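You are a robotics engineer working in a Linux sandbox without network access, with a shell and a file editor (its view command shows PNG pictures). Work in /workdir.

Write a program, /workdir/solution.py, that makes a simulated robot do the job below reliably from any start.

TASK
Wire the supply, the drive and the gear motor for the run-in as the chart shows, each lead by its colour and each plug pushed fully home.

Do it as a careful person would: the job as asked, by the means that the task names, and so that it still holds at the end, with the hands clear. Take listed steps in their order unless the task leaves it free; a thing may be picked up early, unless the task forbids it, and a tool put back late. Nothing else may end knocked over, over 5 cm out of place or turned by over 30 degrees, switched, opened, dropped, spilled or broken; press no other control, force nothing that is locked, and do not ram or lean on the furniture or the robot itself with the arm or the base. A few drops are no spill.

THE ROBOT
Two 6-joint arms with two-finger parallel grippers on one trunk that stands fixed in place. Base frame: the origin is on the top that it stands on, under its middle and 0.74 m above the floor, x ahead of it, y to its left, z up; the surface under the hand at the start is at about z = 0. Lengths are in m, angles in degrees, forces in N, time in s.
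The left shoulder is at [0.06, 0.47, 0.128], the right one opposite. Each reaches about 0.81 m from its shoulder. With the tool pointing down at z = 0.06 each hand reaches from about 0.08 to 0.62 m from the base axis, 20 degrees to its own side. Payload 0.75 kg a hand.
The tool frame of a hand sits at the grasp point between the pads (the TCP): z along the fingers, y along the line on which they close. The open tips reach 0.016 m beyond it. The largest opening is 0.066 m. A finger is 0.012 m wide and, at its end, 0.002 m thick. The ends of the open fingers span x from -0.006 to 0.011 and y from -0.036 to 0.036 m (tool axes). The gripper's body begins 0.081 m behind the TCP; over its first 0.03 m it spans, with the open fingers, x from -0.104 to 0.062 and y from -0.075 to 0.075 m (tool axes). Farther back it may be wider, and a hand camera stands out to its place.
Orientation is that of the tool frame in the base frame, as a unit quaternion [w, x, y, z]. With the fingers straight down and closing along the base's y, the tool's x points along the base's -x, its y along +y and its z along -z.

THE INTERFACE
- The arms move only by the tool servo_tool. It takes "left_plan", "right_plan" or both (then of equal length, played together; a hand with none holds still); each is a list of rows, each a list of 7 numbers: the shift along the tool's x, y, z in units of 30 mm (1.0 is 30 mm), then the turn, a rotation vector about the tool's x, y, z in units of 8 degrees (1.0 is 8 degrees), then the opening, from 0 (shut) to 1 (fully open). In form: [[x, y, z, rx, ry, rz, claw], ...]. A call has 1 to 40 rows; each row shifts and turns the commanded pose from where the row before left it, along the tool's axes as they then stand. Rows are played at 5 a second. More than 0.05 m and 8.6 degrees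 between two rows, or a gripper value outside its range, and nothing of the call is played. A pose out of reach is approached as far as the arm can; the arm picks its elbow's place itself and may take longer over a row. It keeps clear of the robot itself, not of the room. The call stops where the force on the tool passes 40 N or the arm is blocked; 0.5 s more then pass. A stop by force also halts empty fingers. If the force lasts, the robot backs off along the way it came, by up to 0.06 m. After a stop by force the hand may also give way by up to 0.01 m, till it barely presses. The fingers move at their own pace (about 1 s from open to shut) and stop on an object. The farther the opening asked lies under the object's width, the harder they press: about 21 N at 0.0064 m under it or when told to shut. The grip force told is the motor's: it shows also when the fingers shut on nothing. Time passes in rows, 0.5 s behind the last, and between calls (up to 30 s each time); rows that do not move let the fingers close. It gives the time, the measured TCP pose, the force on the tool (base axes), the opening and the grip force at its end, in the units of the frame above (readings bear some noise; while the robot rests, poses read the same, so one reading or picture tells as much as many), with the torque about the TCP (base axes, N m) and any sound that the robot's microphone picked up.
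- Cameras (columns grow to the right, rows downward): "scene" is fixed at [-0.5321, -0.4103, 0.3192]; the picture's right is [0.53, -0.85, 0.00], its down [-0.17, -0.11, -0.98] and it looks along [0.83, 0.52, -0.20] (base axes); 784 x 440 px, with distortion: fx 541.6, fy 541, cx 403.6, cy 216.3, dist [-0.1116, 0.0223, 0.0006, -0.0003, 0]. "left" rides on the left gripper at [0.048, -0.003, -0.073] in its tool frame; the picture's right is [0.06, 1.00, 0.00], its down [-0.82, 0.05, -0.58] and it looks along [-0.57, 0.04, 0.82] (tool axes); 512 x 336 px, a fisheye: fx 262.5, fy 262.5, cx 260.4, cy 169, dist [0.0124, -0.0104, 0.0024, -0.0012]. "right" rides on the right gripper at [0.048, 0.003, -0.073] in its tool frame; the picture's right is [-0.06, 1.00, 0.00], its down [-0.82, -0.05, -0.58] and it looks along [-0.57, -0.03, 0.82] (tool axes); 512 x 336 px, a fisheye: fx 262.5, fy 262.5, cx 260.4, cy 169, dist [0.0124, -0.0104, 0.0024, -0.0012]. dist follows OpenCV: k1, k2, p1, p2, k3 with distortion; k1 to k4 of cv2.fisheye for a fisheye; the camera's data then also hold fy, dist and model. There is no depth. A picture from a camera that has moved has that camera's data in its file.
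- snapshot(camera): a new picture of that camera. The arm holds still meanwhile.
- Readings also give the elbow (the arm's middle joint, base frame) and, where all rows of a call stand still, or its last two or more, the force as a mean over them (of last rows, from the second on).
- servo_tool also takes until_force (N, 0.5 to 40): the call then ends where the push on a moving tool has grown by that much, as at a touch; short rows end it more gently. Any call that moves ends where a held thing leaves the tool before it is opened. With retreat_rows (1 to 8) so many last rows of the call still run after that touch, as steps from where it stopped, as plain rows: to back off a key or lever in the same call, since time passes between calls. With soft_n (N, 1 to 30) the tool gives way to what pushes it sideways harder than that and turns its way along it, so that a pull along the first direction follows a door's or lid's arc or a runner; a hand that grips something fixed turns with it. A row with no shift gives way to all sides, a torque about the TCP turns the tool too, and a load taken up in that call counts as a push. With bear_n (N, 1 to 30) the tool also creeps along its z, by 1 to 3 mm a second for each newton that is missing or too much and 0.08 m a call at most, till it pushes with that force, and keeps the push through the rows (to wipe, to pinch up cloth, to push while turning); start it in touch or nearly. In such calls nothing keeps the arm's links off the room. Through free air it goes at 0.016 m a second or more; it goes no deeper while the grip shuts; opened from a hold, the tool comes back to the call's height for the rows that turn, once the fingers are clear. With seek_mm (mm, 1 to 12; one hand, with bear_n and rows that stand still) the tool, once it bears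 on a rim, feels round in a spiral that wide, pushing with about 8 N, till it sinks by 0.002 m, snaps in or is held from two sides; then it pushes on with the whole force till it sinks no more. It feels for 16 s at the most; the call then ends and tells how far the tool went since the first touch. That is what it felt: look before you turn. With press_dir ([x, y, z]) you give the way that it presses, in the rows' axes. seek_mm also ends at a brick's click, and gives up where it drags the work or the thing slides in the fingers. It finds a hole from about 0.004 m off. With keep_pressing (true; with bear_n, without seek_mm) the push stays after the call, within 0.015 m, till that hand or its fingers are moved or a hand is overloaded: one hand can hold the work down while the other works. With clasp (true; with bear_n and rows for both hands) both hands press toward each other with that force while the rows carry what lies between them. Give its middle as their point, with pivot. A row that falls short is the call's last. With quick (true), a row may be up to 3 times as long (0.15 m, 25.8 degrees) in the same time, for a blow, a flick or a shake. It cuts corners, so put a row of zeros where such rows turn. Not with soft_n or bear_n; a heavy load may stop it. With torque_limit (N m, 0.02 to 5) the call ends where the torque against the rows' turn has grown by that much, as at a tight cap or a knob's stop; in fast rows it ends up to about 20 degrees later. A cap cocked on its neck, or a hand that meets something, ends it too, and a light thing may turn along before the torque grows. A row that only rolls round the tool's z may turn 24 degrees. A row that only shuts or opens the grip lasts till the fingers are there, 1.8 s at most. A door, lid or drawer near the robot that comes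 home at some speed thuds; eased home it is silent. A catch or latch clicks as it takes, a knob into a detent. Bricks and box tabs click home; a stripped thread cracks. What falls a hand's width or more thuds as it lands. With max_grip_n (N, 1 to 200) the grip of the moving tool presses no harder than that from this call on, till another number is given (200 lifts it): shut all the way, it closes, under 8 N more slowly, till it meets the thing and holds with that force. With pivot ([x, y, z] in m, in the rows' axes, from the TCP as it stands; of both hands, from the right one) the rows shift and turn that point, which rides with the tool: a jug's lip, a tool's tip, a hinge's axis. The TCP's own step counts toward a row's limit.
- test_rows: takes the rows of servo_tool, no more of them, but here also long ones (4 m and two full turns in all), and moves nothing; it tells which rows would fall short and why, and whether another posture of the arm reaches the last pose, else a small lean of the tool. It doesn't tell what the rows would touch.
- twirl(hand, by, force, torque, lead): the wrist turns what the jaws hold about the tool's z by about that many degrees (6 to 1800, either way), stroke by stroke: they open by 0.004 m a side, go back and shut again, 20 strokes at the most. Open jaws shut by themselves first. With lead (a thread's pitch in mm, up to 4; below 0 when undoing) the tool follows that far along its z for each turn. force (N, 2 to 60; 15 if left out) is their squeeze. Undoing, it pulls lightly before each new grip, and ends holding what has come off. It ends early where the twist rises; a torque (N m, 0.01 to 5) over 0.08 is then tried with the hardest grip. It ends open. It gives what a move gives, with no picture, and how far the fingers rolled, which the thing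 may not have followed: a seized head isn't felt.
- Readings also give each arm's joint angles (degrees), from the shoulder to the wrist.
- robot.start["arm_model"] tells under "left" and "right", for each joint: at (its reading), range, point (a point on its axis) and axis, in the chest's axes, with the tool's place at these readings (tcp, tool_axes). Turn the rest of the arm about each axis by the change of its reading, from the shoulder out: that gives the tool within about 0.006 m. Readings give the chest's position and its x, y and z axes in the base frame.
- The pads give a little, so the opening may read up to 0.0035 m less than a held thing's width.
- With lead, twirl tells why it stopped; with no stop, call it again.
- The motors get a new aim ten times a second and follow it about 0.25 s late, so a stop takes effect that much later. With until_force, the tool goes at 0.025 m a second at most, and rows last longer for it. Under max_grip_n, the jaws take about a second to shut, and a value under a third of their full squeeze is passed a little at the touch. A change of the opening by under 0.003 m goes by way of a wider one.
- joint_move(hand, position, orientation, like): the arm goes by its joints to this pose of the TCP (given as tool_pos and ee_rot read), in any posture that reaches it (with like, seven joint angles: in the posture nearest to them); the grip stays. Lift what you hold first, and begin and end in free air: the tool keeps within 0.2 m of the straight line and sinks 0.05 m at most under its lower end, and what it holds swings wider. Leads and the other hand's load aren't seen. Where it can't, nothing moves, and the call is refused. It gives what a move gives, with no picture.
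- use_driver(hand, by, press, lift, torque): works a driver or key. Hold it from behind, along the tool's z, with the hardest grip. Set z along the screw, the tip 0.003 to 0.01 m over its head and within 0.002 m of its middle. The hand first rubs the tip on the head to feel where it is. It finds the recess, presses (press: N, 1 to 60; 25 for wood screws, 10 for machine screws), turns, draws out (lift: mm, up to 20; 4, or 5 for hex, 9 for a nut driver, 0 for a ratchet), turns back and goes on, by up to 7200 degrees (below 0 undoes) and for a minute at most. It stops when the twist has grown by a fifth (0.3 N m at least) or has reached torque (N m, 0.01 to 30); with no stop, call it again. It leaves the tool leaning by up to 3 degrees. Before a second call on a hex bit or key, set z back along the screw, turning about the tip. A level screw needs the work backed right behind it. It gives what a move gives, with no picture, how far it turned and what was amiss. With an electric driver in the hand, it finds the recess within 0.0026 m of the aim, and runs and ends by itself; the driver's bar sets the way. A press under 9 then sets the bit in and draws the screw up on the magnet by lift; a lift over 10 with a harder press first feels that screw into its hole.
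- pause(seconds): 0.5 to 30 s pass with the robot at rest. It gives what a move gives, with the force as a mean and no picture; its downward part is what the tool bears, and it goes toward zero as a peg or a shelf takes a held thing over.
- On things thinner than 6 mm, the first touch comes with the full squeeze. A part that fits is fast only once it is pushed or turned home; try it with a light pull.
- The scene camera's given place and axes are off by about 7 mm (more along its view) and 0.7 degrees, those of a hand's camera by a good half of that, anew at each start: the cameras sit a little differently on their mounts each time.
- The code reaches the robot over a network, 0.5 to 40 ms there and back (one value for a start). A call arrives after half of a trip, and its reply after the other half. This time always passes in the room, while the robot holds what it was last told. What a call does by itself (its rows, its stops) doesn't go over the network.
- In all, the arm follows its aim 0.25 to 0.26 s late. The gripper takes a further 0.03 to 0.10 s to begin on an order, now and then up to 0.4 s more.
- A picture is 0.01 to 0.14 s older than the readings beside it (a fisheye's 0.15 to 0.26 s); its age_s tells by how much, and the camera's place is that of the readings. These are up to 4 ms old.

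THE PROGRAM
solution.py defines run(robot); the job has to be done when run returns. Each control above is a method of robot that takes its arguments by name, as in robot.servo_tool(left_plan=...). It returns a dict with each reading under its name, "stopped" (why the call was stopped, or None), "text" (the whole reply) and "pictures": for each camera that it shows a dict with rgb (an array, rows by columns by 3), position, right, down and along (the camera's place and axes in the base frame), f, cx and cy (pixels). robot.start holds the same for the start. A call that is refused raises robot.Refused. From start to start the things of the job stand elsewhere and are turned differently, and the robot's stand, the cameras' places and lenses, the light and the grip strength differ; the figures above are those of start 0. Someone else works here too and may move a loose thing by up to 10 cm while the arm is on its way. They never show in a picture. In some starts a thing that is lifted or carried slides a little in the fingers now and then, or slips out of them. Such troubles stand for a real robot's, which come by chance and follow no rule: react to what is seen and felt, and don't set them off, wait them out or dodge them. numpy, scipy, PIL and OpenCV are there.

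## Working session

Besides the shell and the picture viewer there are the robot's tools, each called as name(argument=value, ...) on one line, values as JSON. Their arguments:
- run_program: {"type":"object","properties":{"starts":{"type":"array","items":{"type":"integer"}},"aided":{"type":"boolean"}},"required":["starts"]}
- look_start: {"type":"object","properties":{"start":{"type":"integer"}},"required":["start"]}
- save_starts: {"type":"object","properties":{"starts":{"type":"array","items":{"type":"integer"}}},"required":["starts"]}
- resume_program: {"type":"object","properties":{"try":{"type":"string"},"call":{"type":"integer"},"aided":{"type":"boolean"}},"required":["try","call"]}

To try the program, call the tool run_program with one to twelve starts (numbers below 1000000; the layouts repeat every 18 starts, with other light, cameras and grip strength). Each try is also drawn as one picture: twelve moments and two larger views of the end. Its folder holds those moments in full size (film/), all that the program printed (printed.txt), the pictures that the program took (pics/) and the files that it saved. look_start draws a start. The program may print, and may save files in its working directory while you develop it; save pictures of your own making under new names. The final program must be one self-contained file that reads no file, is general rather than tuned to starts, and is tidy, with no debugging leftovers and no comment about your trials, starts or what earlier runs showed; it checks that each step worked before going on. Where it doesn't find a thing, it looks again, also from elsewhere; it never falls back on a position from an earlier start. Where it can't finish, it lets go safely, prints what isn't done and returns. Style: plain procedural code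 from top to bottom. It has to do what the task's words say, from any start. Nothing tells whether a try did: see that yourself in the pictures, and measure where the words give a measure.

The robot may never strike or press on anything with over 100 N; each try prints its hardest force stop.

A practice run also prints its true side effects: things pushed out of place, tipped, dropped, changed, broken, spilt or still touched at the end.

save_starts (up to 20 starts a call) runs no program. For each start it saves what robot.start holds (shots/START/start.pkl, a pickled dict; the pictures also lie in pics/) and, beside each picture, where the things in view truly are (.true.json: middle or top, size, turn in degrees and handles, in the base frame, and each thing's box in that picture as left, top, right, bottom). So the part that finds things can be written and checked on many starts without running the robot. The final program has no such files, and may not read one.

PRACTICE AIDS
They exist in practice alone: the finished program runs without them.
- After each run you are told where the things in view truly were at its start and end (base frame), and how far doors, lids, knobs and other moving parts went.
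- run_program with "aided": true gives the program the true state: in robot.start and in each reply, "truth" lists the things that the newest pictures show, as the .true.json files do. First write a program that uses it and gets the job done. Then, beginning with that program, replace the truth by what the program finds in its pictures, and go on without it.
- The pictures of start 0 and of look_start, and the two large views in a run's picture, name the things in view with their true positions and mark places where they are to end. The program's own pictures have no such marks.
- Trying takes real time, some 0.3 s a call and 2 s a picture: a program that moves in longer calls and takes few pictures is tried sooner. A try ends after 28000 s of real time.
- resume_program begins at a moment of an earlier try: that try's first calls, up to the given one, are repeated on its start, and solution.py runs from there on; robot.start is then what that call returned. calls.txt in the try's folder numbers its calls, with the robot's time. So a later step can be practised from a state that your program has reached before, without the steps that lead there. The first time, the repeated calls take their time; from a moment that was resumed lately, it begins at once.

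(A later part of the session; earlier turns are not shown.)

```bash
cd /workdir; cat src/i_pick.py
```

```text
# ---------------------------------------------------------------- choosing a grip

# The corners of a fingertip and the middle of the pads' hold, in the tool's frame.
FINGERTIPS = np.array([[-0.002, 0.0, 0.0152], [0.0085, 0.0, 0.0162]])
PAD = np.array([0.003, 0.0, 0.0105])
APPROACH = 0.06

# The openings at which the fingers hold the square plug when it is caught askew by these angles.
EDGE_GRIPS = ((0.0153, 0.0162, 0.0173, 0.0191, 0.0203, 0.0208), (0, 5, 10, 20, 30, 40))

# A grip's swing turns the hand about the upright from the lead's direction; its roll tips the hand about the lead.
LIFTING_SWINGS = (0, 180, 20, -20, 160, -160, 38, -38, 142, -142)
LIFTING_ROLLS = (0, 10, -10, 20, -20, 28, -28)

# In a plug's frame: the room that the fingers need round it, and how far its stiff cable runs straight back.
ROOM_POINTS = np.array([[x, y, 0] for x in np.arange(-0.04, 0.011, 0.005) for y in np.arange(-0.018, 0.019, 0.004)])
BEHIND = np.array([-0.115, 0.0, 0.0])
LEASH = 0.315


def on_bench(pose, cable):
    """The pose, raised or lowered so that the fingertips stand just above the bench as they hold."""
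    width, gap = (2 * CABLE_RADIUS, -0.0005) if cable else (0.018, 0.001)
    lowest = min(apply(pose, FINGERTIPS + [0, side * width / 2, 0])[:, 2].min() for side in (1, -1))
    up = [0, 0, 1] - pose[1][:, 1] * pose[1][2, 1]
    return moved(pose, up / up[2] * (gap - lowest))


def grip_pose(grip):
    """The tool's pose with its pads on both sides of the grip's spot, or a little behind it."""
    axes = grip["spot"][1] @ rot_z(grip["swing"]) @ rot_x(grip["roll"]) @ tool_axes(0, grip["pitch"])
    return on_bench((apply(grip["spot"], [-grip["back"], 0, 0]) - axes @ PAD, axes), grip["cable"])


def backed_off(pose, distance):
    return moved(pose, -distance * pose[1][:, 2])


def held_pose(pose, grip, opening=None):
    """Where in the tool's frame a lying plug comes to sit as the fingers shut on it at this pose.

    The square plug may stay caught by its edges, as the opening then tells.
    """
    plug, across = grip["plug"], pose[1][:, 1] * np.sign(np.cos(np.radians(grip["swing"])))
    flat = unit(across * [1, 1, 0])
    middle = middle_of(plug) - flat * (across @ (middle_of(plug) - pose[0])) / (across @ flat)
    along = np.cross(flat, [0, 0, 1])
    held = middle + along * BODY_LENGTH / 2, np.c_[along, across, np.cross(along, across)]
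    if grip["colour"] == "green":
        askew = roll_of(plug) - roll_of(held)
        held = rolled(held, askew if opening is None else np.copysign(np.interp(opening, *EDGE_GRIPS), askew))
    return compose(invert(pose), held)


def stretch(job, hand, place):
    """A cost for working far from the shoulder, where the arm is soft."""
    return max(0, np.linalg.norm(place - apply(job[hand]["footing"], shoulder(hand))) - 0.45) / 0.1


def remoteness(job, place):
    """A cost for a place on the bench that an upright hand can hardly reach."""
    return 5 * max(0, min(stretch(job, hand, place) for hand in HANDS) - 0.7)


def crowd_cost(job, colour, spot, swing, width):
    """A cost for other leads between the fingers or under them."""
    frame = spot[0], rot_z(heading_of(spot) + swing)
    patches = [[[x, side * (width + y), 0] for x in (-0.009, -0.002, 0.005) for y in reach]
               for reach in ((-width, 0.002, 0.005), (0.007, 0.01)) for side in (1, -1)]
    crowd = [crowding(job, colour, apply(frame, patch)) for patch in patches]
    return 8 * max(crowd[:2]) + max(crowd)


def grips_on(job, colour, plug, spot, cable, swings, pitches, rolls):
    """Ways to take hold of a spot, each with a cost for being askew, crowded or tried in vain before."""
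    width = 0.002 if cable else plug[0][2]
    for swing in swings:
        crowd, askew = crowd_cost(job, colour, spot, swing, width), abs(wrap(2 * swing)) / 2
        opening = 2 * width + (0.009 if crowd > 0.15 else 0.016) + 0.0003 * askew
        for hand, pitch, roll in itertools.product(HANDS, pitches, rolls):
            grip = {"hand": hand, "colour": colour, "plug": plug, "spot": spot, "cable": cable, "width": width,
                    "opening": opening, "swing": swing, "pitch": pitch, "roll": roll, "back": 0.0, "crowd": crowd,
                    "socket": None, "places": []}
            place, axes = grip_pose(grip)
            again = sum(0.7 + 2.0 * (np.trace(axes.T @ failed[1]) > 2.95) for failed in job["failed"]
                        if np.linalg.norm(failed[0] - place) < 0.012)
            grip["cost"] = (crowd + 5 * under_cables(job, colour, spot[0]) + again + stretch(job, hand, place)
                            + askew / 15 + abs(pitch - pitches[0]) / 20 + (roll / 15) ** 2
                            + (colour == "green") * (2.0 if cable else abs(roll) / 15))
            yield grip


def within_reach(job, grip, pose, margin=0.004):
    """Joint angles for gripping at this pose if the hand can come in along its fingers, else None."""
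    q = feasible(job, grip["hand"], pose, grip["opening"], margin)
    above = None if q is None else feasible(job, grip["hand"], backed_off(pose, APPROACH), grip["opening"], 2 * margin)
    return q if above is not None and abs(above - q).max() < 60 else None


def serves_socket(job, grip):
    """Whether the hand can take the plug with this grip and bring it home, even if it tilts a little in the fingers."""
    pose = grip_pose(grip)
    q = within_reach(job, grip, pose)
    if q is None:
        return False
    grip = dict(grip, wound=wound_heading(job, grip["hand"], q))
    return all(entry_for(job, grip, tilted(held_pose(pose, grip, opening), tilt), margin)
               for tilt, opening, margin in ((0.0, None, 0.003), (-2.5, 0.0, 0.001), (2.5, 0.0, 0.001)))


def body_spot(plug):
    """The middle of a plug's body, with axes square to the faces that stand most upright."""
    return middle_of(plug), rot_z(heading_of(plug)) @ rot_x(wrap(4 * roll_of(plug)) / 4)


def body_grips(job, colour, plug, swings, pitches, rolls):
    return list(grips_on(job, colour, plug, body_spot(plug), False, swings, pitches, rolls))


def rear_hold(pitch):
    """How far behind its middle an upright hand holds a plug, to stay clear of the face."""
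    return np.interp(abs(pitch), (2, 5, 6, 9, 14, 19), (0.011, 0.013, 0.013, 0.009, 0.003, 0.0))


def pushing_grips(job, colour, plug, name, swings, rolls):
    """Grips for taking a plug to this socket.  With the hand turned round, its camera barely sees the socket."""
    facing = body_grips(job, colour, plug, swings, (19, 25, 30, 14, 9, 6, 5, 2, -1), rolls)
    turned = body_grips(job, colour, plug, np.add(swings, 180), (-27, -21), rolls)
    for grips, extra in ((facing, 0.0), (turned, 2.2)):
        for grip in grips:
            back = rear_hold(grip["pitch"])
            grip.update(socket=name, back=back, cost=grip["cost"] + back / 0.02 + extra)
    return facing + turned


def is_caught(job, colour, plug):
    """Whether the last plug of a lead lies in another's arc, which its cable would hook on the way to the socket."""
    names = open_sockets(job, colour)
    return len(names) == 1 and any(
        beyond_arc(job, other, middle_of(plug)) < 0 < beyond_arc(job, other, before_socket(names[0]))
        for other in wired(job))


def plugging_grip(job, colour):
    """The best grip that takes a plug of this lead straight to its socket, or None."""
    grips, dearest = [], 4.5 + 1.5 * (inner_first(job, colour) + max(0, job["setbacks"][colour] - PATIENCE))
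    for plug in (plug for plug in next_plugs(job, colour) if not on_its_side(plug) and not towing_plugs(job, colour)):
        name = socket_for(job, colour, plug)
        for grip in pushing_grips(job, colour, plug, name, (0, 8, -8, 16, -16, 27, -27), (0, 5, -5, 11, -11, 18, -18)):
            cost = grip["cost"] + stretch(job, grip["hand"], socket_place(name)) + 5 * is_caught(job, colour, plug)
            if cost < dearest:
                grips.append(dict(grip, cost=cost))
    return next((grip for grip in sorted(grips, key=lambda grip: grip["cost"]) if serves_socket(job, grip)), None)


def lifting_grips(job, colour, plug):
    return body_grips(job, colour, plug, LIFTING_SWINGS, (10, -5, 25, 38), LIFTING_ROLLS[:5])


def shifting_grip(job, colour):
    """The best grip, on a plug or on the cable near it, for laying that plug in a better place; or None."""
    grips, spots, seen = [], cable_spots(job, colour), plugs_to_take(job, colour)
    for plug in seen or [hidden_plug(job, colour)]:
        goal = before_socket(socket_for(job, colour, plug))
        found = lifting_grips(job, colour, plug) if seen else []
        for spot, score in spots:
            apart = np.linalg.norm(spot[0] - apply(plug, [-BODY_LENGTH - RELIEF_LENGTH, 0, 0]))
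            if 0.008 < apart < 0.14:
                on_cable = grips_on(job, colour, plug, spot, True, LIFTING_SWINGS, (0, 15, 30), LIFTING_ROLLS)
                found += [dict(grip, cost=grip["cost"] + 2 - score + apart / 0.03) for grip in on_cable]
        caught, places = is_caught(job, colour, plug), resting_places(job, colour, plug)
        grips += [(dict(grip, cost=grip["cost"] + 8 * (caught and across_arcs(job, grip["spot"][0], goal))), places)
                  for grip in found if places]
    grips.sort(key=lambda pair: pair[0]["cost"])
    reachable = ((grip, places) for grip, places in grips if within_reach(job, grip, grip_pose(grip)) is not None)
    best = np.inf, None
    for grip, places in itertools.islice(reachable, 25):
        if grip["cost"] + places[0][0] < best[0] - 0.5:
            cost = grip["cost"] + resting_pose(job, grip, places)[0]
            best = (cost, grip) if cost < best[0] else best
    return best[1]


def waiting_cost(job, colour, name, plug):
    """How poor a place it is for a plug to lie in until it is taken to this socket."""
    middle = middle_of(plug)
    by_robot = ramp(robot_distance(apply(bench_pose(job["bench"]), middle)), 0.075, 0.04)
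    return (abs(middle[0] + 0.11) / 0.05 + abs(middle[1] - SOCKETS[name][1]) / 0.12 + 3 * by_robot
            + remoteness(job, middle) + 12 * crowding(job, colour, apply(plug, ROOM_POINTS))
            + 5 * under_cables(job, colour, middle))


def in_leash(names, plug, spot=(-0.06, 0, 0)):
    """Whether a plug can lie here, its cable passing a spot behind it, without pulling at these sockets."""
    return all(np.linalg.norm(apply(plug, spot) - before_socket(name)) < 0.3 - np.linalg.norm(spot) for name in names)


def own_hand(job, colour):
    return min(HANDS, key=lambda hand: sum(stretch(job, hand, socket_place(name)) for name in job["chart"][colour]))


def towed_plug(job, colour, plug):
    """The lead's other plug, if that is to go in next but lies far from its arm; moving this one draws it near."""
    hand = own_hand(job, colour)
    return next((other for other in next_plugs(job, colour) if job["setbacks"][colour] < PATIENCE
                 and stretch(job, hand, other[0]) > max(1.2, stretch(job, hand, plug[0]) + 0.5)), None)


def towing_plugs(job, colour):
    return [plug for plug in free_plugs(job, colour) if towed_plug(job, colour, plug)]


def plugs_to_take(job, colour):
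    return towing_plugs(job, colour) or next_plugs(job, colour)


def overshoot(start, goal):
    """How far beyond and above its place a towing plug is led before it is laid down."""
    return 0.06 * unit((goal[0] - start[0]) * [1, 1, 0]) + [0, 0, 0.07]


def dragged(end, start, goal):
    """The pose in which a lead's free end comes to lie as the cable is led from one place to another."""
    for place in np.linspace(start, goal, 8):
        apart = (end - place) * [1, 1, 0]
        end = place + unit(apart) * min(np.linalg.norm(apart), np.sqrt(LEASH ** 2 - place[2] ** 2) - 0.06)
    return plug_at(end, np.degrees(np.arctan2(apart[1], apart[0])))


def trailing_pose(towed, plug, target):
    return dragged(middle_of(towed), apply(plug, BEHIND), apply(target, BEHIND) + overshoot(plug, target))


def can_be_plugged(job, colour, name, plug):
    return any(serves_socket(job, grip) for grip in pushing_grips(job, colour, plug, name, (0,), (0,)))


def resting_places(job, colour, plug):
    """Poses in the open to which a plug could be moved, the best first.

    Each comes with its cost and, unless the plug only tows the other, with a test of whether it can then be plugged in.
    """
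    towed, anchors = towed_plug(job, colour, plug), filled_sockets(job, colour)
    name, others, places = socket_for(job, colour, towed or plug), [other for other in COLOURS if other != colour], []
    ends, straighten = [] if towed else other_ends(job, colour, plug), 3 if on_its_side(plug) else 1
    xs = np.arange(-0.03, -0.16, -0.03) if towed else np.arange(-0.08, -0.23, -0.02)
    ys = np.arange(-0.54, 0.55, 0.03) if towed else np.arange(-0.3, 0.31, 0.03)
    for x, y, heading in itertools.product(xs, ys, range(-90, 91, 30)):
        target = plug_at((x, y), heading)
        way, turned = np.linalg.norm(middle_of(target) - middle_of(plug)), abs(wrap(heading - heading_of(plug)))
        in_the_open = robot_distance(apply(bench_pose(job["bench"]), middle_of(target))) > 0.025
        if way > 0.025 and in_the_open and in_leash(anchors, target) and not (towed and turned > 35):
            waiting = trailing_pose(towed, plug, target) if towed else target
            cost = (waiting_cost(job, colour, name, waiting) + straighten * curl_cost(colour, ends, target)
                    + way / (0.5 if towed else 0.1) + turned / 50 + abs(heading) / 150
                    + 3 * under_arcs(job, others, middle_of(waiting)))
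            test = None if towed else functools.cache(functools.partial(can_be_plugged, job, colour, name, waiting))
            places.append((cost, target, test))
    return sorted(places, key=lambda place: place[0])


def resting_pose(job, grip, places):
    """The cost and the tool's pose for laying the gripped end in the best of these places that the hand can get to."""
    hand, pose = grip["hand"], grip_pose(grip)
    wound = wound_heading(job, hand, joints_for(job, hand, pose))
    plug = lying(grip["plug"][0], heading_of(grip["plug"]) + wrap(2 * grip["swing"]) / 2, LYING_HEIGHT)
    anchors, spot = filled_sockets(job, grip["colour"]) * grip["cable"], apply(invert(plug), grip["spot"][0])
    places = [(cost + 6 * across_arcs(job, pose[0], middle_of(target)), target, test)
              for cost, target, test in places if in_leash(anchors, target, spot)]
    for cost, target, test in sorted(places, key=lambda place: place[0])[:150]:
        rest = on_bench(compose(compose(target, invert(plug)), pose), grip["cable"])
        q = within_reach(job, grip, rest)
        if q is not None and abs(wound_heading(job, hand, q) - wound) < 150 and (test is None or test()):
            return cost, rest
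    return np.inf, pose


def grips_of(job, hand, colour, plug):
    return (grip for grip in lifting_grips(job, colour, plug)
            if grip["hand"] == hand and within_reach(job, grip, grip_pose(grip)) is not None)


def passing_grip(job, colour):
    """A grip with which the other hand lays a loose lead that has strayed where its own hand can take it; or None."""
    own, places = own_hand(job, colour), []
    plug = min(free_plugs(job, colour), key=lambda plug: stretch(job, own, plug[0]), default=None)
    if plug is None or filled_sockets(job, colour):
        return None
    for x, y, turned in itertools.product((-0.09, -0.12, -0.15), np.arange(-0.15, 0.16, 0.03), (0, 20, -20)):
        target = plug_at((x, y), heading_of(plug) + turned)
        gain = stretch(job, own, plug[0]) - stretch(job, own, target[0])
        if gain > 0.3 and next(grips_of(job, own, colour, target), None):
            cost = abs(turned) / 50 + 3 * under_cables(job, colour, middle_of(target)) - 5 * gain
            places.append((cost, target, None))
    options = [(grip["cost"] + resting_pose(job, grip, places)[0], grip)
               for grip in grips_of(job, other_hand(own), colour, plug)]
    cost, grip = min(options, key=lambda option: option[0], default=(np.inf, None))
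    return dict(grip, places=places) if cost < np.inf else None


# ---------------------------------------------------------------- picking up and laying down

CARRY_HEIGHT = 0.085


def find_again(job, grip, view):
    """The grip, set right by a close view; None if the lead is no longer there."""
    notice(job, view)
    if grip["cable"]:
        spots = [(None, spot) for spot, _ in cable_spots(job, grip["colour"])]
    else:
        spots = [(plug, body_spot(plug)) for plug, _ in job["lying"][grip["colour"]]
                 if not (grip["socket"] and on_its_side(plug))]
    for plug, spot in sorted(spots, key=lambda pair: np.linalg.norm(pair[1][0] - grip["spot"][0])):
        turned = wrap(heading_of(spot) - heading_of(grip["spot"]))
        turned = wrap(2 * turned) / 2 if grip["cable"] else turned
        tipped = roll_of(spot) - roll_of(grip["spot"])
        if np.linalg.norm(spot[0] - grip["spot"][0]) < 0.012 and max(abs(turned), abs(tipped)) < 15:
            return dict(grip, plug=plug or grip["plug"], spot=(spot[0], rot_z(turned) @ grip["spot"][1]))
    return None


def take_hold(job, grip):
    """Come down on the spot and shut the fingers; gives the grip as taken, or None where nothing is rightly held."""
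    hand, colour = grip["hand"], grip["colour"]
    work_with(job, hand)
    job["failed"].append(grip_pose(grip))
    if not go(job, hand, joints_for(job, hand, backed_off(grip_pose(grip), APPROACH)), 0.044, 0.01):
        note("no way to the grip")
        return None
    grip = find_again(job, grip, look(job, hand))
    if grip is None or within_reach(job, grip, grip_pose(grip), -0.001) is None:
        note("not there" if grip is None else "no longer in reach", [(middle_of(plug)[:2].round(3).tolist(), round(heading_of(plug)), round(roll_of(plug)), round(float(share), 2)) for plug, share in job["lying"][colour]])
        return None
    if crowd_cost(job, colour, grip["spot"], grip["swing"], grip["width"]) > grip["crowd"] + 3:
        note("crowded", crowd_cost(job, colour, grip["spot"], grip["swing"], grip["width"]), grip["crowd"])
        return None
    if not slide(job, hand, backed_off(grip_pose(grip), 0.024), grip["opening"] + 0.004):
        return None
    if not grip["cable"]:
        view = look(job, hand)
        plug, share = fit_lying(view, camera_of(job, view), colour, grip["plug"])
        note("close fit", round(share, 2), ((plug[0] - grip["plug"][0]) * 1000).round(1), round(heading_of(plug) - heading_of(grip["plug"]), 1))
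        if share > 0.7 and on_its_side(plug) and grip["socket"]:
            job["lying"][colour] = distinct([(plug, 1.1)] + job["lying"][colour])
            return None
        if share > 0.4:
            plug = on_edge(plug, roll_of(grip["plug"]))
            grip = dict(grip, plug=plug, spot=body_spot(plug))
    if slide(job, hand, backed_off(grip_pose(grip), 0.006), grip["opening"]) and shut_on(job, grip):
        return dict(grip, wound=wound_heading(job, hand, job[hand]["q"]))
    let_go(job, hand, grip["opening"])
    return None


def shut_on(job, grip):
    """Shut the fingers at the bench, or ever higher for a cable that hangs in the air; True if they hold.

    The lower finger of a rolled hand stands lower while open, so such a hand comes fully down only as it shuts.
    """
    hand, pose = grip["hand"], grip_pose(grip)
    dip = grip["cable"] * (grip["opening"] / 2 - grip["width"]) * abs(pose[1][2, 1])
    for rise in (0.0, 0.014, 0.028, 0.042) if grip["cable"] else (0.0,):
        height, opening, rest = (rise, 0.016, 3) if rise else (dip, None, 1)
        if not slide(job, hand, moved(pose, [0, 0, height]), opening, rest, learn=0.0):
            break
        if rise or dip < 0.0005:
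            send(job, hand, [], 0.0, rest=5)
        else:
            slide(job, hand, pose, 0.0, rest=5, learn=0.0)
        note("shut", rise, job[hand]["opening"], ((tool(job, hand)[0] - pose[0]) * 1000).round(1))
        if job[hand]["opening"] > 0.0008:
            return holds(job, grip)
    return False


def holds(job, grip):
    squarely = grip["socket"] and not (grip["colour"] == "green" and abs(grip["roll"]) > 5)
    low, high = (0.0008, 0.008) if grip["cable"] else (0.012, 0.0164 if squarely else 0.022)
    return low < job[grip["hand"]]["opening"] < high


def let_go(job, hand, opening):
    """Ease off, open the fingers and draw them away."""
    if job[hand]["unsure"]:
        take_over(job, hand, 0.0)
    follow(job, hand, [job[hand]["q"]], learn=0.0)
    send(job, hand, [], opening, rest=4)
    draw_back(job, hand)


def draw_back(job, hand):
    """Lift the hand along its fingers, or else by another clear way; True if it got there."""
    place, axes = tool(job, hand)
    for way in (-axes[:, 2], np.array([0, 0, 1.0]), unit([-1, 0, 2])):
        pose = place + way * max(0.045, (CARRY_HEIGHT - place[2]) / way[2]), axes
        if feasible(job, hand, pose, job[hand]["opening"], 0.002) is not None:
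            return slide(job, hand, pose)
    return False


def lay_down(job, grip):
    """Lay the held end of a lead in the best place that the hand can get to, and let go."""
    hand, colour, towed = grip["hand"], grip["colour"], towed_plug(job, grip["colour"], grip["plug"])
    pose = resting_pose(job, grip, grip["places"] or resting_places(job, colour, grip["plug"]))[1]
    note("lay down at", pose[0], tool_angles(pose[1]), "towing" if towed else "")
    if towed:
        job["expected"][colour] = middle_of(trailing_pose(towed, grip["plug"], (pose[0], grip["plug"][1])))
        go(job, hand, feasible(job, hand, moved(pose, overshoot(grip["plug"], pose)), 0.02, 0.008), margin=0.008)
    if go(job, hand, joints_for(job, hand, backed_off(pose, APPROACH)), margin=0.008):
        slide(job, hand, moved(pose, [0, 0, 0.001]), learn=0.0)
    let_go(job, hand, grip["opening"] + 0.004)


# ---------------------------------------------------------------- rolling the square plug off its side

# The strain relief in the plug's frame, and where the pads hold it in the tool's.
NECK = np.array([-BODY_LENGTH - 0.008, 0.0, 0.0])
NECK_PAD = np.array([0.003, 0.0, 0.0115])
NECK_OPENING = 0.016


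def neck_pose(plug, swing, roll):
    """The tool's pose with its pads on both sides of a lying plug's strain relief, rolled about it."""
    axes = rot_z(heading_of(plug)) @ rot_x(roll) @ tool_axes(swing)
    return apply(on_edge(plug, 0), NECK) - axes @ NECK_PAD, axes


def clear_of(pose):
    return moved(backed_off(pose, 0.016), [0, 0, 0.03])


def clear_posture(job, hand, pose):
    """Joint angles for a grip on the neck if the hand can come and go there, else None."""
    for each in (backed_off(pose, 0.016), clear_of(pose)):
        if feasible(job, hand, each, NECK_OPENING, 0.002) is None:
            return None
    return feasible(job, hand, pose, NECK_OPENING, 0.001)


def rolling_move(job, colour, plug, hands):
    """The best (hand, swing, angle, pose to take, pose to let go) for rolling a plug flat by its neck, or None.

    The plug stays flat only if its cable ends up drawn out, unbent and untwisted, so both ways round are tried in turn.
    """
    name, anchors, ends = socket_for(job, colour, plug), filled_sockets(job, colour), other_ends(job, colour, plug)
    neck, options = (apply(plug, NECK), plug[1]), []
    if crowd_cost(job, colour, neck, 0, 0.004) > 3 or under_cables(job, colour, neck[0]) > 0.5:
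        return None
    needed = 84 if abs(roll_of(plug)) > 60 else 48
    takes = [(hand, swing, first) for hand, swing, first in itertools.product(hands, (0, 180), range(-44, 45, 11))
             if clear_posture(job, hand, neck_pose(plug, swing, first)) is not None]
    for ahead, aside in itertools.product(np.arange(0, 0.161, 0.02), np.arange(-0.06, 0.061, 0.015)):
        heading = heading_of(plug) + np.degrees(aside / 0.22)
        target = lying(apply(on_edge(plug, 0), [ahead, aside, 0]), heading, LYING_HEIGHT)
        if ahead > 0 and not in_leash(anchors, target):
            continue
        cost = (waiting_cost(job, colour, name, target) + 2 * curl_cost(colour, ends, target)
                + np.hypot(ahead, aside) / 0.08)
        for (hand, swing, first), last in itertools.product(takes, range(-44, 45, 11)):
            if 44 <= abs(last - first) <= needed + 7 and (last - first) * job["last roll"] <= 0:
                effort = (needed - abs(last - first)) / 15 + (last > first) + stretch(job, hand, neck[0]) + swing / 360
                options.append((cost + effort, hand, swing, first, last, target))
    for _, hand, swing, first, last, target in sorted(options, key=lambda option: option[0]):
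        take, rest = neck_pose(plug, swing, first), neck_pose(target, swing, last)
        q = clear_posture(job, hand, rest)
        if q is not None and abs(q - joints_for(job, hand, take)).max() < 150:
            return hand, swing, last - first, take, rest
    return None


def look_down_on(job, hand, place, heading):
    goal = nearest_posture(job, hand, np.r_[place[:2], 0.075], heading, 10, 0.044, 0.01)
    if go(job, hand, goal, 0.044, 0.01):
        notice(job, look(job, hand))


def roll_flat(job, colour):
    """If the plug to be taken next lies on its side and can be rolled where it is, do that and give True.

    A second look that finds it flat after all is believed once, but not twice running.
    """
    plug = next(iter(next_plugs(job, colour)), None)
    if plug is None or not on_its_side(plug) or is_caught(job, colour, plug):
        return False
    move = rolling_move(job, colour, plug, HANDS)
    if move is None:
        return False
    hand, heading = move[0], heading_of(plug) + move[1]
    work_with(job, hand)
    look_down_on(job, hand, middle_of(plug), heading)
    roll, plug = roll_of(plug), next(iter(next_plugs(job, colour)), None)
    flat = plug is not None and not on_its_side(plug)
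    if flat and job["doubted"]:
        plug = on_edge(plug, roll)
        job["lying"][colour] = distinct([(plug, 1.1)] + job["lying"][colour])
    job["doubted"] = flat and not job["doubted"]
    move = plug and on_its_side(plug) and rolling_move(job, colour, plug, [hand])
    if move and go(job, hand, joints_for(job, hand, clear_of(move[3])), NECK_OPENING, 0.006):
        job["last roll"], take, rest = move[2:]
        note("ROLL", hand, middle_of(plug)[:2].round(3), round(heading_of(plug)), round(roll_of(plug)), tool_angles(take[1]).round(), rest[0].round(3), tool_angles(rest[1]).round())
        if all(slide(job, hand, backed_off(take, back), learn=0.6 * (back > 0)) for back in (0.016, 0.006, 0.0)):
            send(job, hand, [], 0.0, rest=5)
        note("neck", job[hand]["opening"], job[hand]["force"])
        if 0.003 < job[hand]["opening"] < 0.01 and slide(job, hand, moved(take, [0, 0, 0.02])):
            if go(job, hand, joints_for(job, hand, moved(rest, [0, 0, 0.02])), margin=0.004):
                slide(job, hand, moved(rest, [0, 0, -0.001]), learn=0.0)
        pose = tool(job, hand)
        send(job, hand, [], NECK_OPENING, rest=4)
        slide(job, hand, backed_off(pose, 0.016), learn=0.0)
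        slide(job, hand, clear_of(pose))
        job["failed"] = []
        job["lying"][colour] = [fit for fit in job["lying"][colour] if fit[0] is not plug]
        job["expected"][colour] = rest[0]
        look_down_on(job, hand, rest[0] + 0.02 * plug[1][:, 0], heading)
        note("now", [(middle_of(plug)[:2].round(3).tolist(), round(heading_of(plug)), round(roll_of(plug)), round(float(share), 2)) for plug, share in job["lying"][colour]])
    return True
```

```bash
cd /workdir; cat /tmp/att.py; for r in 042 043 045 046; do echo == $r; python3 /tmp/att.py $r; done; diff dev/src_044/j_insert.py src/j_insert.py
```

```text
import re,glob,sys
import numpy as np
for f in sorted(sum([glob.glob('/workdir/runs/%s*/notes.txt'%r) for r in sys.argv[1:]],[])):
    out=[]; cur=None
    for l in open(f):
        m=re.search(r'GRIP (\w+) (\w+) (.*) body',l)
        if 'GRIP' in l or '== LEAD' in l or 'home?' in l:
            if cur and cur['a']: out.append(cur)
            cur={'n':m.group(1)[0]+' '+m.group(3).replace('motor ','m'),'a':[],'dz':None} if m and m.group(3)!='None' else None; new=True
        if cur is None: continue
        v=lambda s:[float(x) for x in re.findall(r'-?\d+\.?\d*',s)]
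        if ' shut ' in l: cur['dz']=v(l)[-1]
        if '   tip' in l: new=True
        if '   push' in l:
            if new: cur['a'].append([]); new=False
            cur['a'][-1].append(v(l)[2:5])
        if "'snap'" in l: cur['snap']=1
    s=[]
    for c in out:
        t=''.join('j' if a[-1][0]>3.4 else 'm' for a in c['a'])
        if c.get('snap'):
            e=next(p for p in c['a'][-1] if p[0]>2.4); t=t[:-1]+'S(%.1f,%.1f)'%(e[1],e[2])
        s.append('%s[%+.0f] %s'%(c['n'],c['dz'],t))
    print(f.split('/')[-2],' | '.join(s))
== 042
042_start103 r mENCODER[-1] S(-0.7,-0.8) | r ENCODER[-0] S(-0.0,-0.3) | l 24 V[-0] S(-0.2,0.1) | l +[+1] S(-0.2,-0.5) | l 0 V[-1] S(-0.1,0.5) | l -[+0] S(-0.3,-0.3) | r mPOWER[-0] S(-0.3,-0.3) | r MOTOR[+0] S(0.6,-1.1)
042_start135 l 24 V[-1] S(0.4,-0.8) | l +[-0] S(-0.3,-0.6) | r mENCODER[-0] S(0.5,-1.3) | r ENCODER[-1] S(0.4,-0.3) | r mPOWER[-1] S(-0.2,-0.8) | r MOTOR[-1] S(-0.2,-0.6) | l 0 V[-1] S(0.3,-0.0) | l -[-0] S(0.1,-1.1)
042_start23 l 24 V[+0] S(-0.1,-0.4) | l +[-0] S(-1.2,-0.7) | r mENCODER[-0] S(0.2,0.0) | r ENCODER[+0] S(0.3,0.4) | l 0 V[-1] S(-0.1,-0.1) | r mPOWER[-0] S(-0.6,-0.4)
042_start24 r mENCODER[-0] S(0.5,-1.1) | r ENCODER[-1] S(0.5,-0.5) | l 24 V[-2] S(0.4,-0.3) | l +[-0] S(-0.3,-0.4) | r mPOWER[+0] S(0.2,-0.1) | r MOTOR[-0] S(0.6,-0.1) | l 0 V[-1] S(0.5,-1.9) | l -[-0] S(-0.5,0.3)
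042_start25 r mPOWER[+0] S(0.1,-0.7) | r MOTOR[+1] S(0.4,-0.5) | r mENCODER[-0] S(0.7,-1.2) | r ENCODER[+1] S(0.0,0.1) | l 0 V[-0] S(0.3,-0.8) | l -[+1] S(-0.3,0.6) | l 24 V[-1] S(-0.5,-0.4) | l +[-0] S(-0.5,-0.5)
042_start26 r mENCODER[-0] S(0.1,-0.9) | r ENCODER[+2] S(-0.1,-0.2) | l 24 V[-0] S(-0.2,0.3) | l +[+0] S(-0.5,0.0) | l 0 V[+1] S(0.0,-0.2) | l -[+1] jS(-0.3,-0.7) | r mPOWER[+0] S(0.1,-0.3) | r MOTOR[+0] S(0.3,-0.0)
042_start28 l 24 V[-0] S(-0.2,-0.6) | l +[-0] S(-0.1,-1.0) | l 0 V[-0] S(0.2,0.0) | l -[-0] S(-0.2,0.2) | r mENCODER[-1] S(0.1,-0.5) | r ENCODER[-1] S(0.0,-1.6) | r mPOWER[+0] mmmS(-0.2,-1.2) | r MOTOR[-0] S(0.3,-0.6)
042_start29 
042_start30 r mENCODER[+0] S(-0.1,-0.1) | r ENCODER[-0] S(0.1,-0.2) | l 24 V[+0] S(0.3,-0.2) | l +[+0] S(-0.2,-0.2) | l 0 V[+1] S(-0.1,-3.6) | l -[+0] S(0.1,0.1) | r mPOWER[+0] S(-0.3,-0.2) | r MOTOR[+1] S(0.1,0.6)
042_start32 r mENCODER[-1] S(-0.5,-0.8) | r ENCODER[+1] jjjjjj | r ENCODER[-0] S(0.0,-0.5) | l 0 V[-1] S(0.3,-0.2) | r -[-0] S(0.5,-0.2) | l 24 V[-0] S(0.2,-1.1) | l +[+1] S(-0.2,-0.6) | r mPOWER[+0] S(-0.0,-0.1) | r MOTOR[+0] S(0.2,-0.7)
042_start33 l 24 V[+0] S(-0.2,-0.1) | l +[+0] S(-0.1,-0.6) | r mPOWER[-0] S(0.2,-0.4) | r MOTOR[-0] S(0.1,0.3) | r mENCODER[-1] S(0.2,-0.3) | r ENCODER[+0] S(0.7,0.4) | l 0 V[-0] S(-0.0,-0.1) | l -[+0] S(-0.0,-0.5)
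042_start34 l 24 V[+0] S(0.2,-0.5) | l +[+1] S(-0.1,-0.5) | r mPOWER[-0] S(-0.2,0.1) | r MOTOR[+0] S(0.7,-0.0) | r mENCODER[+0] S(0.1,-3.4) | r ENCODER[+0] S(0.2,-0.3) | l 0 V[-0] S(-0.3,-0.7) | l -[+0] mmS(0.3,-0.8)
== 043
043_start23 l 24 V[-0] S(0.0,-0.6) | l +[-0] S(-0.4,-0.6) | r mENCODER[-0] S(0.4,-0.6) | r ENCODER[-0] S(0.1,0.3) | r mPOWER[-0] S(0.6,-0.2) | r MOTOR[+0] S(0.2,0.0) | l 0 V[-0] S(0.1,-0.9) | l -[-0] S(-0.1,0.5)
043_start27 l 24 V[-1] S(0.2,-1.3) | l +[+1] S(0.3,-0.8) | r mENCODER[-0] S(-0.2,-1.3) | r ENCODER[+0] S(0.0,-0.4) | r mPOWER[-0] S(0.4,-0.0) | r MOTOR[-0] S(0.3,0.1) | l 0 V[+0] S(0.1,-1.0) | l -[+1] S(0.1,-0.3)
043_start29 l MOTOR[+0] jmmmmm | l MOTOR[+1] jjmjmm | r -[+0] S(1.1,1.4) | r 0 V[-1] S(-0.6,0.2) | l mPOWER[-0] S(-0.5,-0.4) | l MOTOR[-1] jmmS(-1.9,0.4) | r 24 V[-2] S(-0.3,0.8) | r +[-1] S(-0.1,0.1)
043_start31 r mENCODER[-1] S(-0.0,-2.1) | r ENCODER[+0] S(-0.0,-0.4) | l 24 V[-1] S(-0.1,-0.4) | l +[+2] S(0.0,-1.5) | l 0 V[-1] S(0.3,-0.2) | l -[-0] S(-0.1,0.0) | r mPOWER[-0] S(0.1,0.8) | r MOTOR[-0] S(-0.1,-0.1)
043_start35 l 24 V[-0] S(-0.2,-0.4) | l +[-0] S(-0.3,-0.4) | l 0 V[-0] S(-0.1,-0.7) | l -[+1] S(0.3,-0.9) | r mENCODER[-0] S(0.2,-1.1) | r ENCODER[+0] S(0.2,0.3) | r mPOWER[-0] S(0.0,-0.7) | r MOTOR[+1] S(0.5,0.2)
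043_start36 r mENCODER[-0] S(0.3,-0.6) | r ENCODER[-1] S(0.3,-0.4) | r mPOWER[-0] S(0.2,-1.4) | l MOTOR[-1] S(0.0,-0.9) | l 24 V[-0] S(0.2,-0.1) | l +[-0] S(-0.2,-0.3) | l 0 V[+0] S(0.6,-0.3) | l -[-1] S(0.4,-0.1)
043_start41 l 24 V[-0] S(0.0,-0.3) | l +[+2] S(-0.1,-0.5) | r mENCODER[-1] S(0.1,-0.1) | r ENCODER[-0] S(-0.2,-0.7) | r mPOWER[-0] S(-0.1,0.1) | r MOTOR[-0] S(-0.0,0.3) | l 0 V[-0] S(-0.1,-0.6) | l -[-1] S(-0.9,0.1)
043_start47 l MOTOR[+2] jjjjjm | l MOTOR[+0] mmmmm | r -[-1] S(0.3,0.5) | r 0 V[-1] S(-0.1,0.6) | l mPOWER[-0] S(-0.3,-0.3) | l MOTOR[-1] jjjjjj | l MOTOR[-1] mmmm
== 045
045_start101 l MOTOR[+1] S(-1.5,0.4) | l mPOWER[-0] S(0.5,0.2) | r -[-0] jS(3.3,3.3) | r 0 V[-2] S(-0.0,0.4) | r +[-1] S(-0.2,-0.1) | r 24 V[+1] S(0.1,0.2) | l ENCODER[-1] S(-0.4,-0.2) | l mENCODER[-0] S(0.1,-0.6)
045_start103 r mENCODER[-0] S(0.1,-0.9) | r ENCODER[+0] S(0.3,-0.8) | l 24 V[-1] S(0.1,-0.1) | r +[+4] S(-0.0,-1.2) | r 0 V[+0] S(0.5,-0.3) | l -[+0] S(-1.0,0.3) | r mPOWER[-1] S(-0.6,-0.4) | r MOTOR[+1] S(0.5,-1.4)
045_start104 r mENCODER[+1] S(-0.4,-0.7) | r ENCODER[+0] S(0.3,0.2) | l 0 V[-1] S(0.3,-0.3) | r -[-0] S(0.1,-0.3) | l 24 V[-1] S(0.2,-0.7) | l +[+0] S(-0.3,-0.4) | r mPOWER[-1] S(-0.2,-0.1) | r MOTOR[+0] S(-0.2,-0.6)
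045_start105 l 24 V[+0] S(0.1,-0.2) | l +[-1] S(-0.3,-0.1) | r mPOWER[+1] S(0.0,-0.2) | r MOTOR[+0] S(0.2,-0.0) | r mENCODER[-0] S(0.5,-0.1) | r ENCODER[-0] S(0.6,0.1) | l 0 V[+0] S(-0.1,0.2) | l -[+0] S(-0.2,0.2)
045_start106 l 24 V[-1] S(0.3,-1.4) | l +[+1] S(-0.3,-0.2) | r mPOWER[-0] S(-0.1,-0.2) | r MOTOR[-0] S(0.1,-0.3) | r mENCODER[-1] S(0.8,-0.3) | r ENCODER[-1] S(0.7,0.1) | l 0 V[-2] S(-0.3,0.3) | l -[+0] mS(0.5,-0.8)
045_start11 l MOTOR[-1] S(-0.4,3.2) | l mPOWER[-1] S(0.1,0.3) | r -[-0] S(0.2,0.4) | r 0 V[-0] S(-0.0,0.8) | r +[-2] S(-0.0,0.5) | r 24 V[-1] S(-0.1,0.4) | l ENCODER[-2] S(-0.6,-0.3) | l mENCODER[-0] S(-0.0,-0.5)
045_start155 r -[+1] S(0.4,0.2) | r 0 V[+1] S(-0.4,0.7) | l MOTOR[-1] S(-0.4,0.9) | l mPOWER[-0] S(-0.1,0.1) | r +[-2] S(0.4,0.3) | r 24 V[-1] S(-0.0,0.3) | l ENCODER[-1] S(-0.5,-0.0) | l mENCODER[-0] S(0.2,-0.1)
045_start173 l MOTOR[-2] S(-1.4,2.1) | l mPOWER[+0] S(0.1,-0.2) | r -[+1] S(0.4,0.8) | r 0 V[-0] S(0.3,0.1) | r +[+0] S(-0.3,0.2) | r 24 V[-1] S(-0.8,-0.2) | l ENCODER[+0] S(-0.7,-1.1) | l mENCODER[-0] S(0.0,-0.4)
045_start191 r -[-1] S(0.1,0.1) | r 0 V[+1] S(0.2,0.6) | l MOTOR[+0] S(0.2,-0.3) | l mPOWER[-1] S(-0.1,-0.0) | l ENCODER[-0] S(-0.2,-0.0) | l mENCODER[+2] S(-0.1,0.1)
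045_start29 l MOTOR[-1] S(-0.3,1.2) | l mPOWER[-0] S(-0.4,0.3) | r -[-1] S(0.1,0.1) | r 0 V[-1] S(-0.6,-0.3) | l ENCODER[-1] S(-0.1,0.2) | l mENCODER[-0] S(-0.2,-0.5) | r +[+1] S(0.1,0.0) | r 24 V[+0] S(-0.3,0.0)
045_start34 l 24 V[-0] S(0.1,-0.6) | l +[+0] S(-0.2,-0.1) | r mPOWER[-0] S(0.2,-0.3) | r MOTOR[-0] S(0.4,-0.1) | r mENCODER[-0] S(0.1,-0.6) | l 0 V[-0] S(-0.3,-1.0) | l -[+0] S(-0.2,0.2) | r ENCODER[+2] S(0.1,-0.4)
045_start47 l MOTOR[-1] S(-0.6,1.1) | l mPOWER[+0] S(0.9,-0.4) | r -[+0] S(0.4,0.5) | r 0 V[+1] S(0.3,0.6) | r +[-1] mS(0.0,0.2) | r 24 V[-2] S(-0.2,0.3) | l ENCODER[-0] S(-0.1,-1.5) | l mENCODER[+0] S(-0.2,-0.2)
== 046
046_start48 r mENCODER[+0] S(0.1,-0.3) | r ENCODER[+1] S(-0.3,-0.5) | l 24 V[+0] S(-0.2,-0.4) | l +[-0] S(-0.3,0.2) | r mPOWER[-0] S(-0.1,-0.1) | r MOTOR[+0] S(0.7,0.6) | l 0 V[+2] S(0.1,-0.4) | l -[+0] jjj | l -[+0] S(-0.3,-0.1)
046_start49 r mENCODER[-0] S(0.8,-0.8) | r ENCODER[-0] S(0.3,-0.5) | l 24 V[-0] S(0.0,-0.3) | r +[-1] S(0.2,-0.4) | r 0 V[+1] jjj | l 0 V[-0] S(0.3,0.2) | l -[+0] mjjS(0.1,-0.3) | r mPOWER[-0] S(-0.2,-1.1) | r MOTOR[+1] S(0.7,0.1)
046_start50 r mENCODER[-0] S(-0.1,-0.9) | l 0 V[-0] S(-0.0,-0.3) | r -[-0] jS(-0.1,-0.9) | l 24 V[+0] S(0.5,-1.0) | l +[+1] S(-1.2,0.8) | r mPOWER[-0] S(0.0,-0.1) | r MOTOR[-1] S(0.4,-0.3)
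046_start51 l 24 V[-1] S(-0.1,-0.3) | l +[+1] S(-0.4,-0.2) | l 0 V[+1] S(0.2,-0.2) | l -[+2] jjS(-0.3,-0.1) | r mPOWER[-1] jjj | r mENCODER[-0] S(0.1,-0.5) | r ENCODER[-0] S(0.7,0.1) | r mPOWER[-1] jjS(1.0,-0.3) | r MOTOR[-0] S(0.5,-0.5)
046_start52 l 24 V[-0] S(-0.0,-1.1) | l +[+0] S(-0.5,0.8) | r mPOWER[-0] S(0.3,-0.2) | r MOTOR[+0] S(0.3,-0.2) | r mENCODER[-0] S(0.1,-0.2) | r ENCODER[+1] S(-0.1,-0.4) | l 0 V[+0] S(-0.1,-0.8) | l -[+1] S(-0.4,-0.3)
046_start53 l 24 V[-1] S(-0.5,-0.3) | l +[+2] S(0.1,-0.4) | r mPOWER[+0] S(-0.3,-0.5) | r mENCODER[-1] S(0.4,-0.6) | r ENCODER[+3] S(0.2,-0.3) | r MOTOR[+2] S(0.2,-0.1) | r 0 V[-1] mmS(0.7,-1.8) | l -[+0] S(-0.2,-0.1)
046_start54 r mENCODER[-0] S(0.6,-1.0) | r ENCODER[+1] S(0.4,-0.1) | l 24 V[-0] S(0.3,-0.2) | l +[+2] S(-0.7,0.2) | l 0 V[+0] S(0.2,-0.4) | l -[+4] S(-1.3,0.8) | l mPOWER[-1] jjj | l mPOWER[+1] jjj | l mPOWER[+0] jjmmmm
046_start55 l 24 V[+0] S(0.1,-0.2) | l +[+1] S(-0.1,0.3) | r mPOWER[-1] S(-0.5,-0.2) | r MOTOR[+0] mmmmmm | r MOTOR[-1] S(-0.0,0.1) | r mENCODER[-1] S(0.6,-0.4) | r ENCODER[-1] S(-0.2,-0.8) | l 0 V[-0] S(0.1,-0.6) | l -[-0] S(-0.4,0.2)
046_start56 r mENCODER[-1] S(0.0,-1.0) | r ENCODER[-0] S(0.3,-0.7) | l 0 V[-0] mS(-0.0,0.3) | l -[+1] S(-0.3,0.4) | l 24 V[+0] S(-0.3,-0.3) | l +[-0] S(-0.3,-0.8) | r mPOWER[-0] S(-0.5,-0.6) | r MOTOR[+1] S(-0.2,-0.3)
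046_start57 r mENCODER[-0] S(-0.5,-0.3) | r ENCODER[+0] S(-0.4,-1.3) | l 0 V[-0] S(-0.0,-1.0) | l -[-0] S(0.1,-0.4) | l 24 V[-0] S(0.2,-0.5) | l +[+1] mS(-0.1,-0.1) | r mPOWER[+1] S(-0.0,-0.5) | r MOTOR[-0] S(-0.1,0.4)
046_start58 l 24 V[+0] S(0.1,-0.4) | l +[+2] S(0.1,-1.5) | r mENCODER[-1] S(0.2,-0.7) | r ENCODER[-1] S(0.0,-0.5) | r mPOWER[-0] S(-0.2,-0.7) | r MOTOR[-0] S(0.6,-0.5) | l 0 V[+0] S(0.6,-0.4) | l -[+0] S(0.2,0.9)
046_start59 l 24 V[-1] S(0.4,-0.6) | l +[-0] S(-0.1,-0.4) | r mENCODER[-0] S(-0.1,-0.4) | r ENCODER[+0] S(0.2,0.4) | r mPOWER[-0] S(-0.0,-0.2) | r MOTOR[+1] S(0.3,0.2) | l 0 V[-0] S(0.5,-0.8) | l -[-0] jjS(0.1,-0.1)
4a5,14
> # How far before and above its socket a plug may be brought, and how far a round one may be rolled about its pin.
> STAND_OFFS = ((0.028, 0.03), (0.018, 0.025), (0.012, 0.01))
> ENTRY_ROLLS = (0, 10, -10, 20, -20, 25, -25, 30, -30, 40, -40, 48, -48)
> 
> # How much higher the pin is aimed after each miss.
> SEARCH_HEIGHTS = (0.0, 0.0, 0.0015, -0.0015, 0.003, -0.003)
> JOINT_STIFFNESS = np.array([2.6, 4.0, 4.9, 1.2, 2.4, 0.2])
> MOST_PRESSES = 4
> 
> 
29c39,40
<     for roll, (stand_off, lift) in itertools.product((0,) if colour == "green" else ENTRY_ROLLS, STAND_OFFS[int(grip["pitch"] < 0):]):
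---
>     rolls = (0,) if colour == "green" else ENTRY_ROLLS
>     for roll, (stand_off, lift) in itertools.product(rolls, STAND_OFFS[1:] if grip["pitch"] < 0 else STAND_OFFS):
33c44
<         if q is not None and abs(wound_heading(job, hand, q) - grip["wound"]) < grip.get("most turn", 165):
---
>         if q is not None and (grip["wound"] is None or abs(wound_heading(job, hand, q) - grip["wound"]) < 165):
83,85c94,96
< def sideways_give(job, hand):
<     """How far the soft arm gives way along the faces for each metre that it gives way under a push toward them."""
<     slope = job[hand]["footing"][1] @ jacobian(hand, job[hand]["q"])[:3]
---
> def give_of(job, hand):
>     """The shift and turn of the soft arm for each metre that it gives way under a push on the faces."""
>     slope = (job[hand]["footing"][1] @ jacobian(hand, job[hand]["q"]).reshape(2, 3, 6)).reshape(6, 6)
87c98,107
<     return give[1] / give[0]
---
>     return give / give[0]
> 
> 
> def press_toward(job, hand, pose):
>     """Send the tool toward a pose, the last of the way straight at the faces; True if it was not stopped."""
>     if job[hand]["unsure"]:
>         take_over(job, hand, 0.0)
>     near, goal = (joints_for(job, hand, moved(pose, [-back, 0, 0])) for back in (0.0005, 0.0))
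>     path = None if near is None or goal is None else straight_path(job, hand, job[hand]["q"], near, 0.008)
>     return path is not None and follow(job, hand, path + [goal], learn=0.0)
99,100c119,120
<         aside = (depth > 0.0025) * (command - depth) * sideways_give(job, hand)
<         free = slide(job, hand, moved(pose, lean + [command, aside, 0]), learn=0.0)
---
>         give = (depth > 0.0025) * (command - depth) * give_of(job, hand)
>         free = press_toward(job, hand, (pose[0] + lean + [command, give[1], 0], turn(give[3:]) @ pose[1]))
115c135,137
<     job[hand]["load"] = [np.r_[apply(held, [x, 0, 0]), radius] for x, radius in ((0.008, 0.005), (-0.007, 0.008), (-0.03, 0.008))]
---
>     """Travel with a plug in the hand; True if the arm got there with it."""
>     job[hand]["load"] = [np.r_[apply(held, [x, 0, 0]), radius]
>                          for x, radius in ((0.008, 0.005), (-0.007, 0.008), (-0.03, 0.008))]
121,128d142
< def dragged(end, start, goal):
<     """The pose in which a lead's free end comes to lie as the cable is led from one place to another."""
<     for place in np.linspace(start, goal, 8):
<         apart = (end - place) * [1, 1, 0]
<         end = place + unit(apart) * min(np.linalg.norm(apart), np.sqrt(LEASH ** 2 - place[2] ** 2) - 0.06)
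<     return lying(end + unit(apart) * BODY_LENGTH / 2, np.degrees(np.arctan2(apart[1], apart[0])), LYING_HEIGHT)
< 
< 
140,141c154,156
<     for x, out, z, heading in itertools.product((-0.07, -0.1, -0.13), np.arange(0, 0.17, 0.02), np.arange(0.09, 0.27, 0.025), (78, 60, 40, 0)):
<         plug = lying(np.array([x, own + side * out]) + rot_z(side * heading)[:2, 0] * BODY_LENGTH / 2, side * heading, z)
---
>     outs, heights = np.arange(0, 0.17, 0.02), np.arange(0.09, 0.27, 0.025)
>     for x, out, z, heading in itertools.product((-0.07, -0.1, -0.13), outs, heights, (78, 60, 40, 0)):
>         plug = plug_at((x, own + side * out), side * heading, z)
143c158,159
<         caught = any(beyond_arc(job, other, middle_of(trailing)) * beyond_arc(job, other, before_socket(name)) < 0 for other in above)
---
>         caught = any(beyond_arc(job, other, middle_of(trailing)) * beyond_arc(job, other, before_socket(name)) < 0
>                      for other in above)
146,147c162,164
<         options.append((waiting_cost(job, colour, name, trailing) + 5 * caught + 2.5 * propped + twist
<                         + curl_cost(colour, [grip["socket"]], trailing) + z / 0.25 + out / 0.3 + abs(x + 0.1) / 0.2, plug, trailing))
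---
>         cost = (waiting_cost(job, colour, name, trailing) + 5 * caught + 2.5 * propped + twist
>                 + curl_cost(colour, [home_pose(grip["socket"])], trailing) + z / 0.25 + out / 0.3 + abs(x + 0.1) / 0.2)
>         options.append((cost, plug, trailing))
164c181,182
<     arrived = carry(job, hand, held, joints_for(job, hand, moved(aim_pose(colour, name, held, roll, stand_off), [0, 0, lift])))
---
>     above = moved(aim_pose(colour, name, held, roll, stand_off), [0, 0, lift])
>     arrived = carry(job, hand, held, joints_for(job, hand, above))
184c202,203
<         while stand_off > 0.013 and feasible(job, hand, aim_pose(colour, name, held, roll, stand_off), 0.024, 0.0) is None:
---
>         while (stand_off > 0.013
>                and feasible(job, hand, aim_pose(colour, name, held, roll, stand_off), 0.024, 0.0) is None):
191,194c210,213
<     camera = sharp_camera(job, view)
<     home = socket_place(name), np.eye(3)
<     plug, share = fit_plug(beside_disc(view, camera, name), colour, camera, home, [0.003, 0.0005, 0.0002, 3, 1, 2], (7, 4, 3))
<     shown = lead_likeness(sample(view["image"], project(view, apply(compose(invert(camera), home), BODY_POINTS[2:]))), colour).mean()
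---
>     camera, home = sharp_camera(job, view), home_pose(name)
>     plug, share = fit_plug(beside_disc(view, camera, name), colour, camera, home, [0.003, 0.0005, 0.0002, 3, 1, 2])
>     pixels = project(view, apply(compose(invert(camera), home), BODY_POINTS[2:]))
>     shown = lead_likeness(sample(view["image"], pixels), colour).mean()
200,201c219,221
<     """Ways for a hand to hover over a socket, ready to press its plug: the hand, the plug's pose in it and its roll."""
<     plug, without = lying(np.zeros(2), 0, LYING_HEIGHT), dict(job, plugged=[other for other in job["plugged"] if other != name])
---
>     """Ways to hover over a socket, ready to press its plug: the hand, the plug's pose in it, roll and joint angles."""
>     plug = lying(np.zeros(2), 0, LYING_HEIGHT)
>     without = dict(job, plugged=[other for other in job["plugged"] if other != name])
203c223
<     for hand, pitch in itertools.product(hands, (27, 18, 9, 5, 2, -1)):
---
>     for hand, pitch in itertools.product(hands, (27, 18, 9, 6, 2, -1)):
205c225
<                 "swing": 0, "pitch": pitch, "roll": 0, "back": rear_hold(pitch), "wound": 0, "most turn": np.inf}
---
>                 "swing": 0, "pitch": pitch, "roll": 0, "back": rear_hold(pitch), "wound": None}
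216c236
<     """Look at a socket whose plug snapped in, and press the plug home if it stands off; False if it is seen not to be in."""
---
>     """Look at a plug that snapped in, and press it home if it stands off; False if it is seen not to be in."""
234,242d253
< 
< 
< STAND_OFFS = ((0.028, 0.03), (0.018, 0.025), (0.012, 0.01))
< ENTRY_ROLLS = (0, 10, -10, 20, -20, 25, -25, 30, -30, 40, -40, 48, -48)
< JOINT_STIFFNESS = np.array([2.6, 4.0, 4.9, 1.2, 2.4, 0.2])
< LEASH = 0.315
< MOST_PRESSES = 4
< BEHIND = np.array([-0.115, 0.0, 0.0])
< SEARCH_HEIGHTS = (0.0, 0.0, 0.0015, -0.0015, 0.003, -0.003)
```

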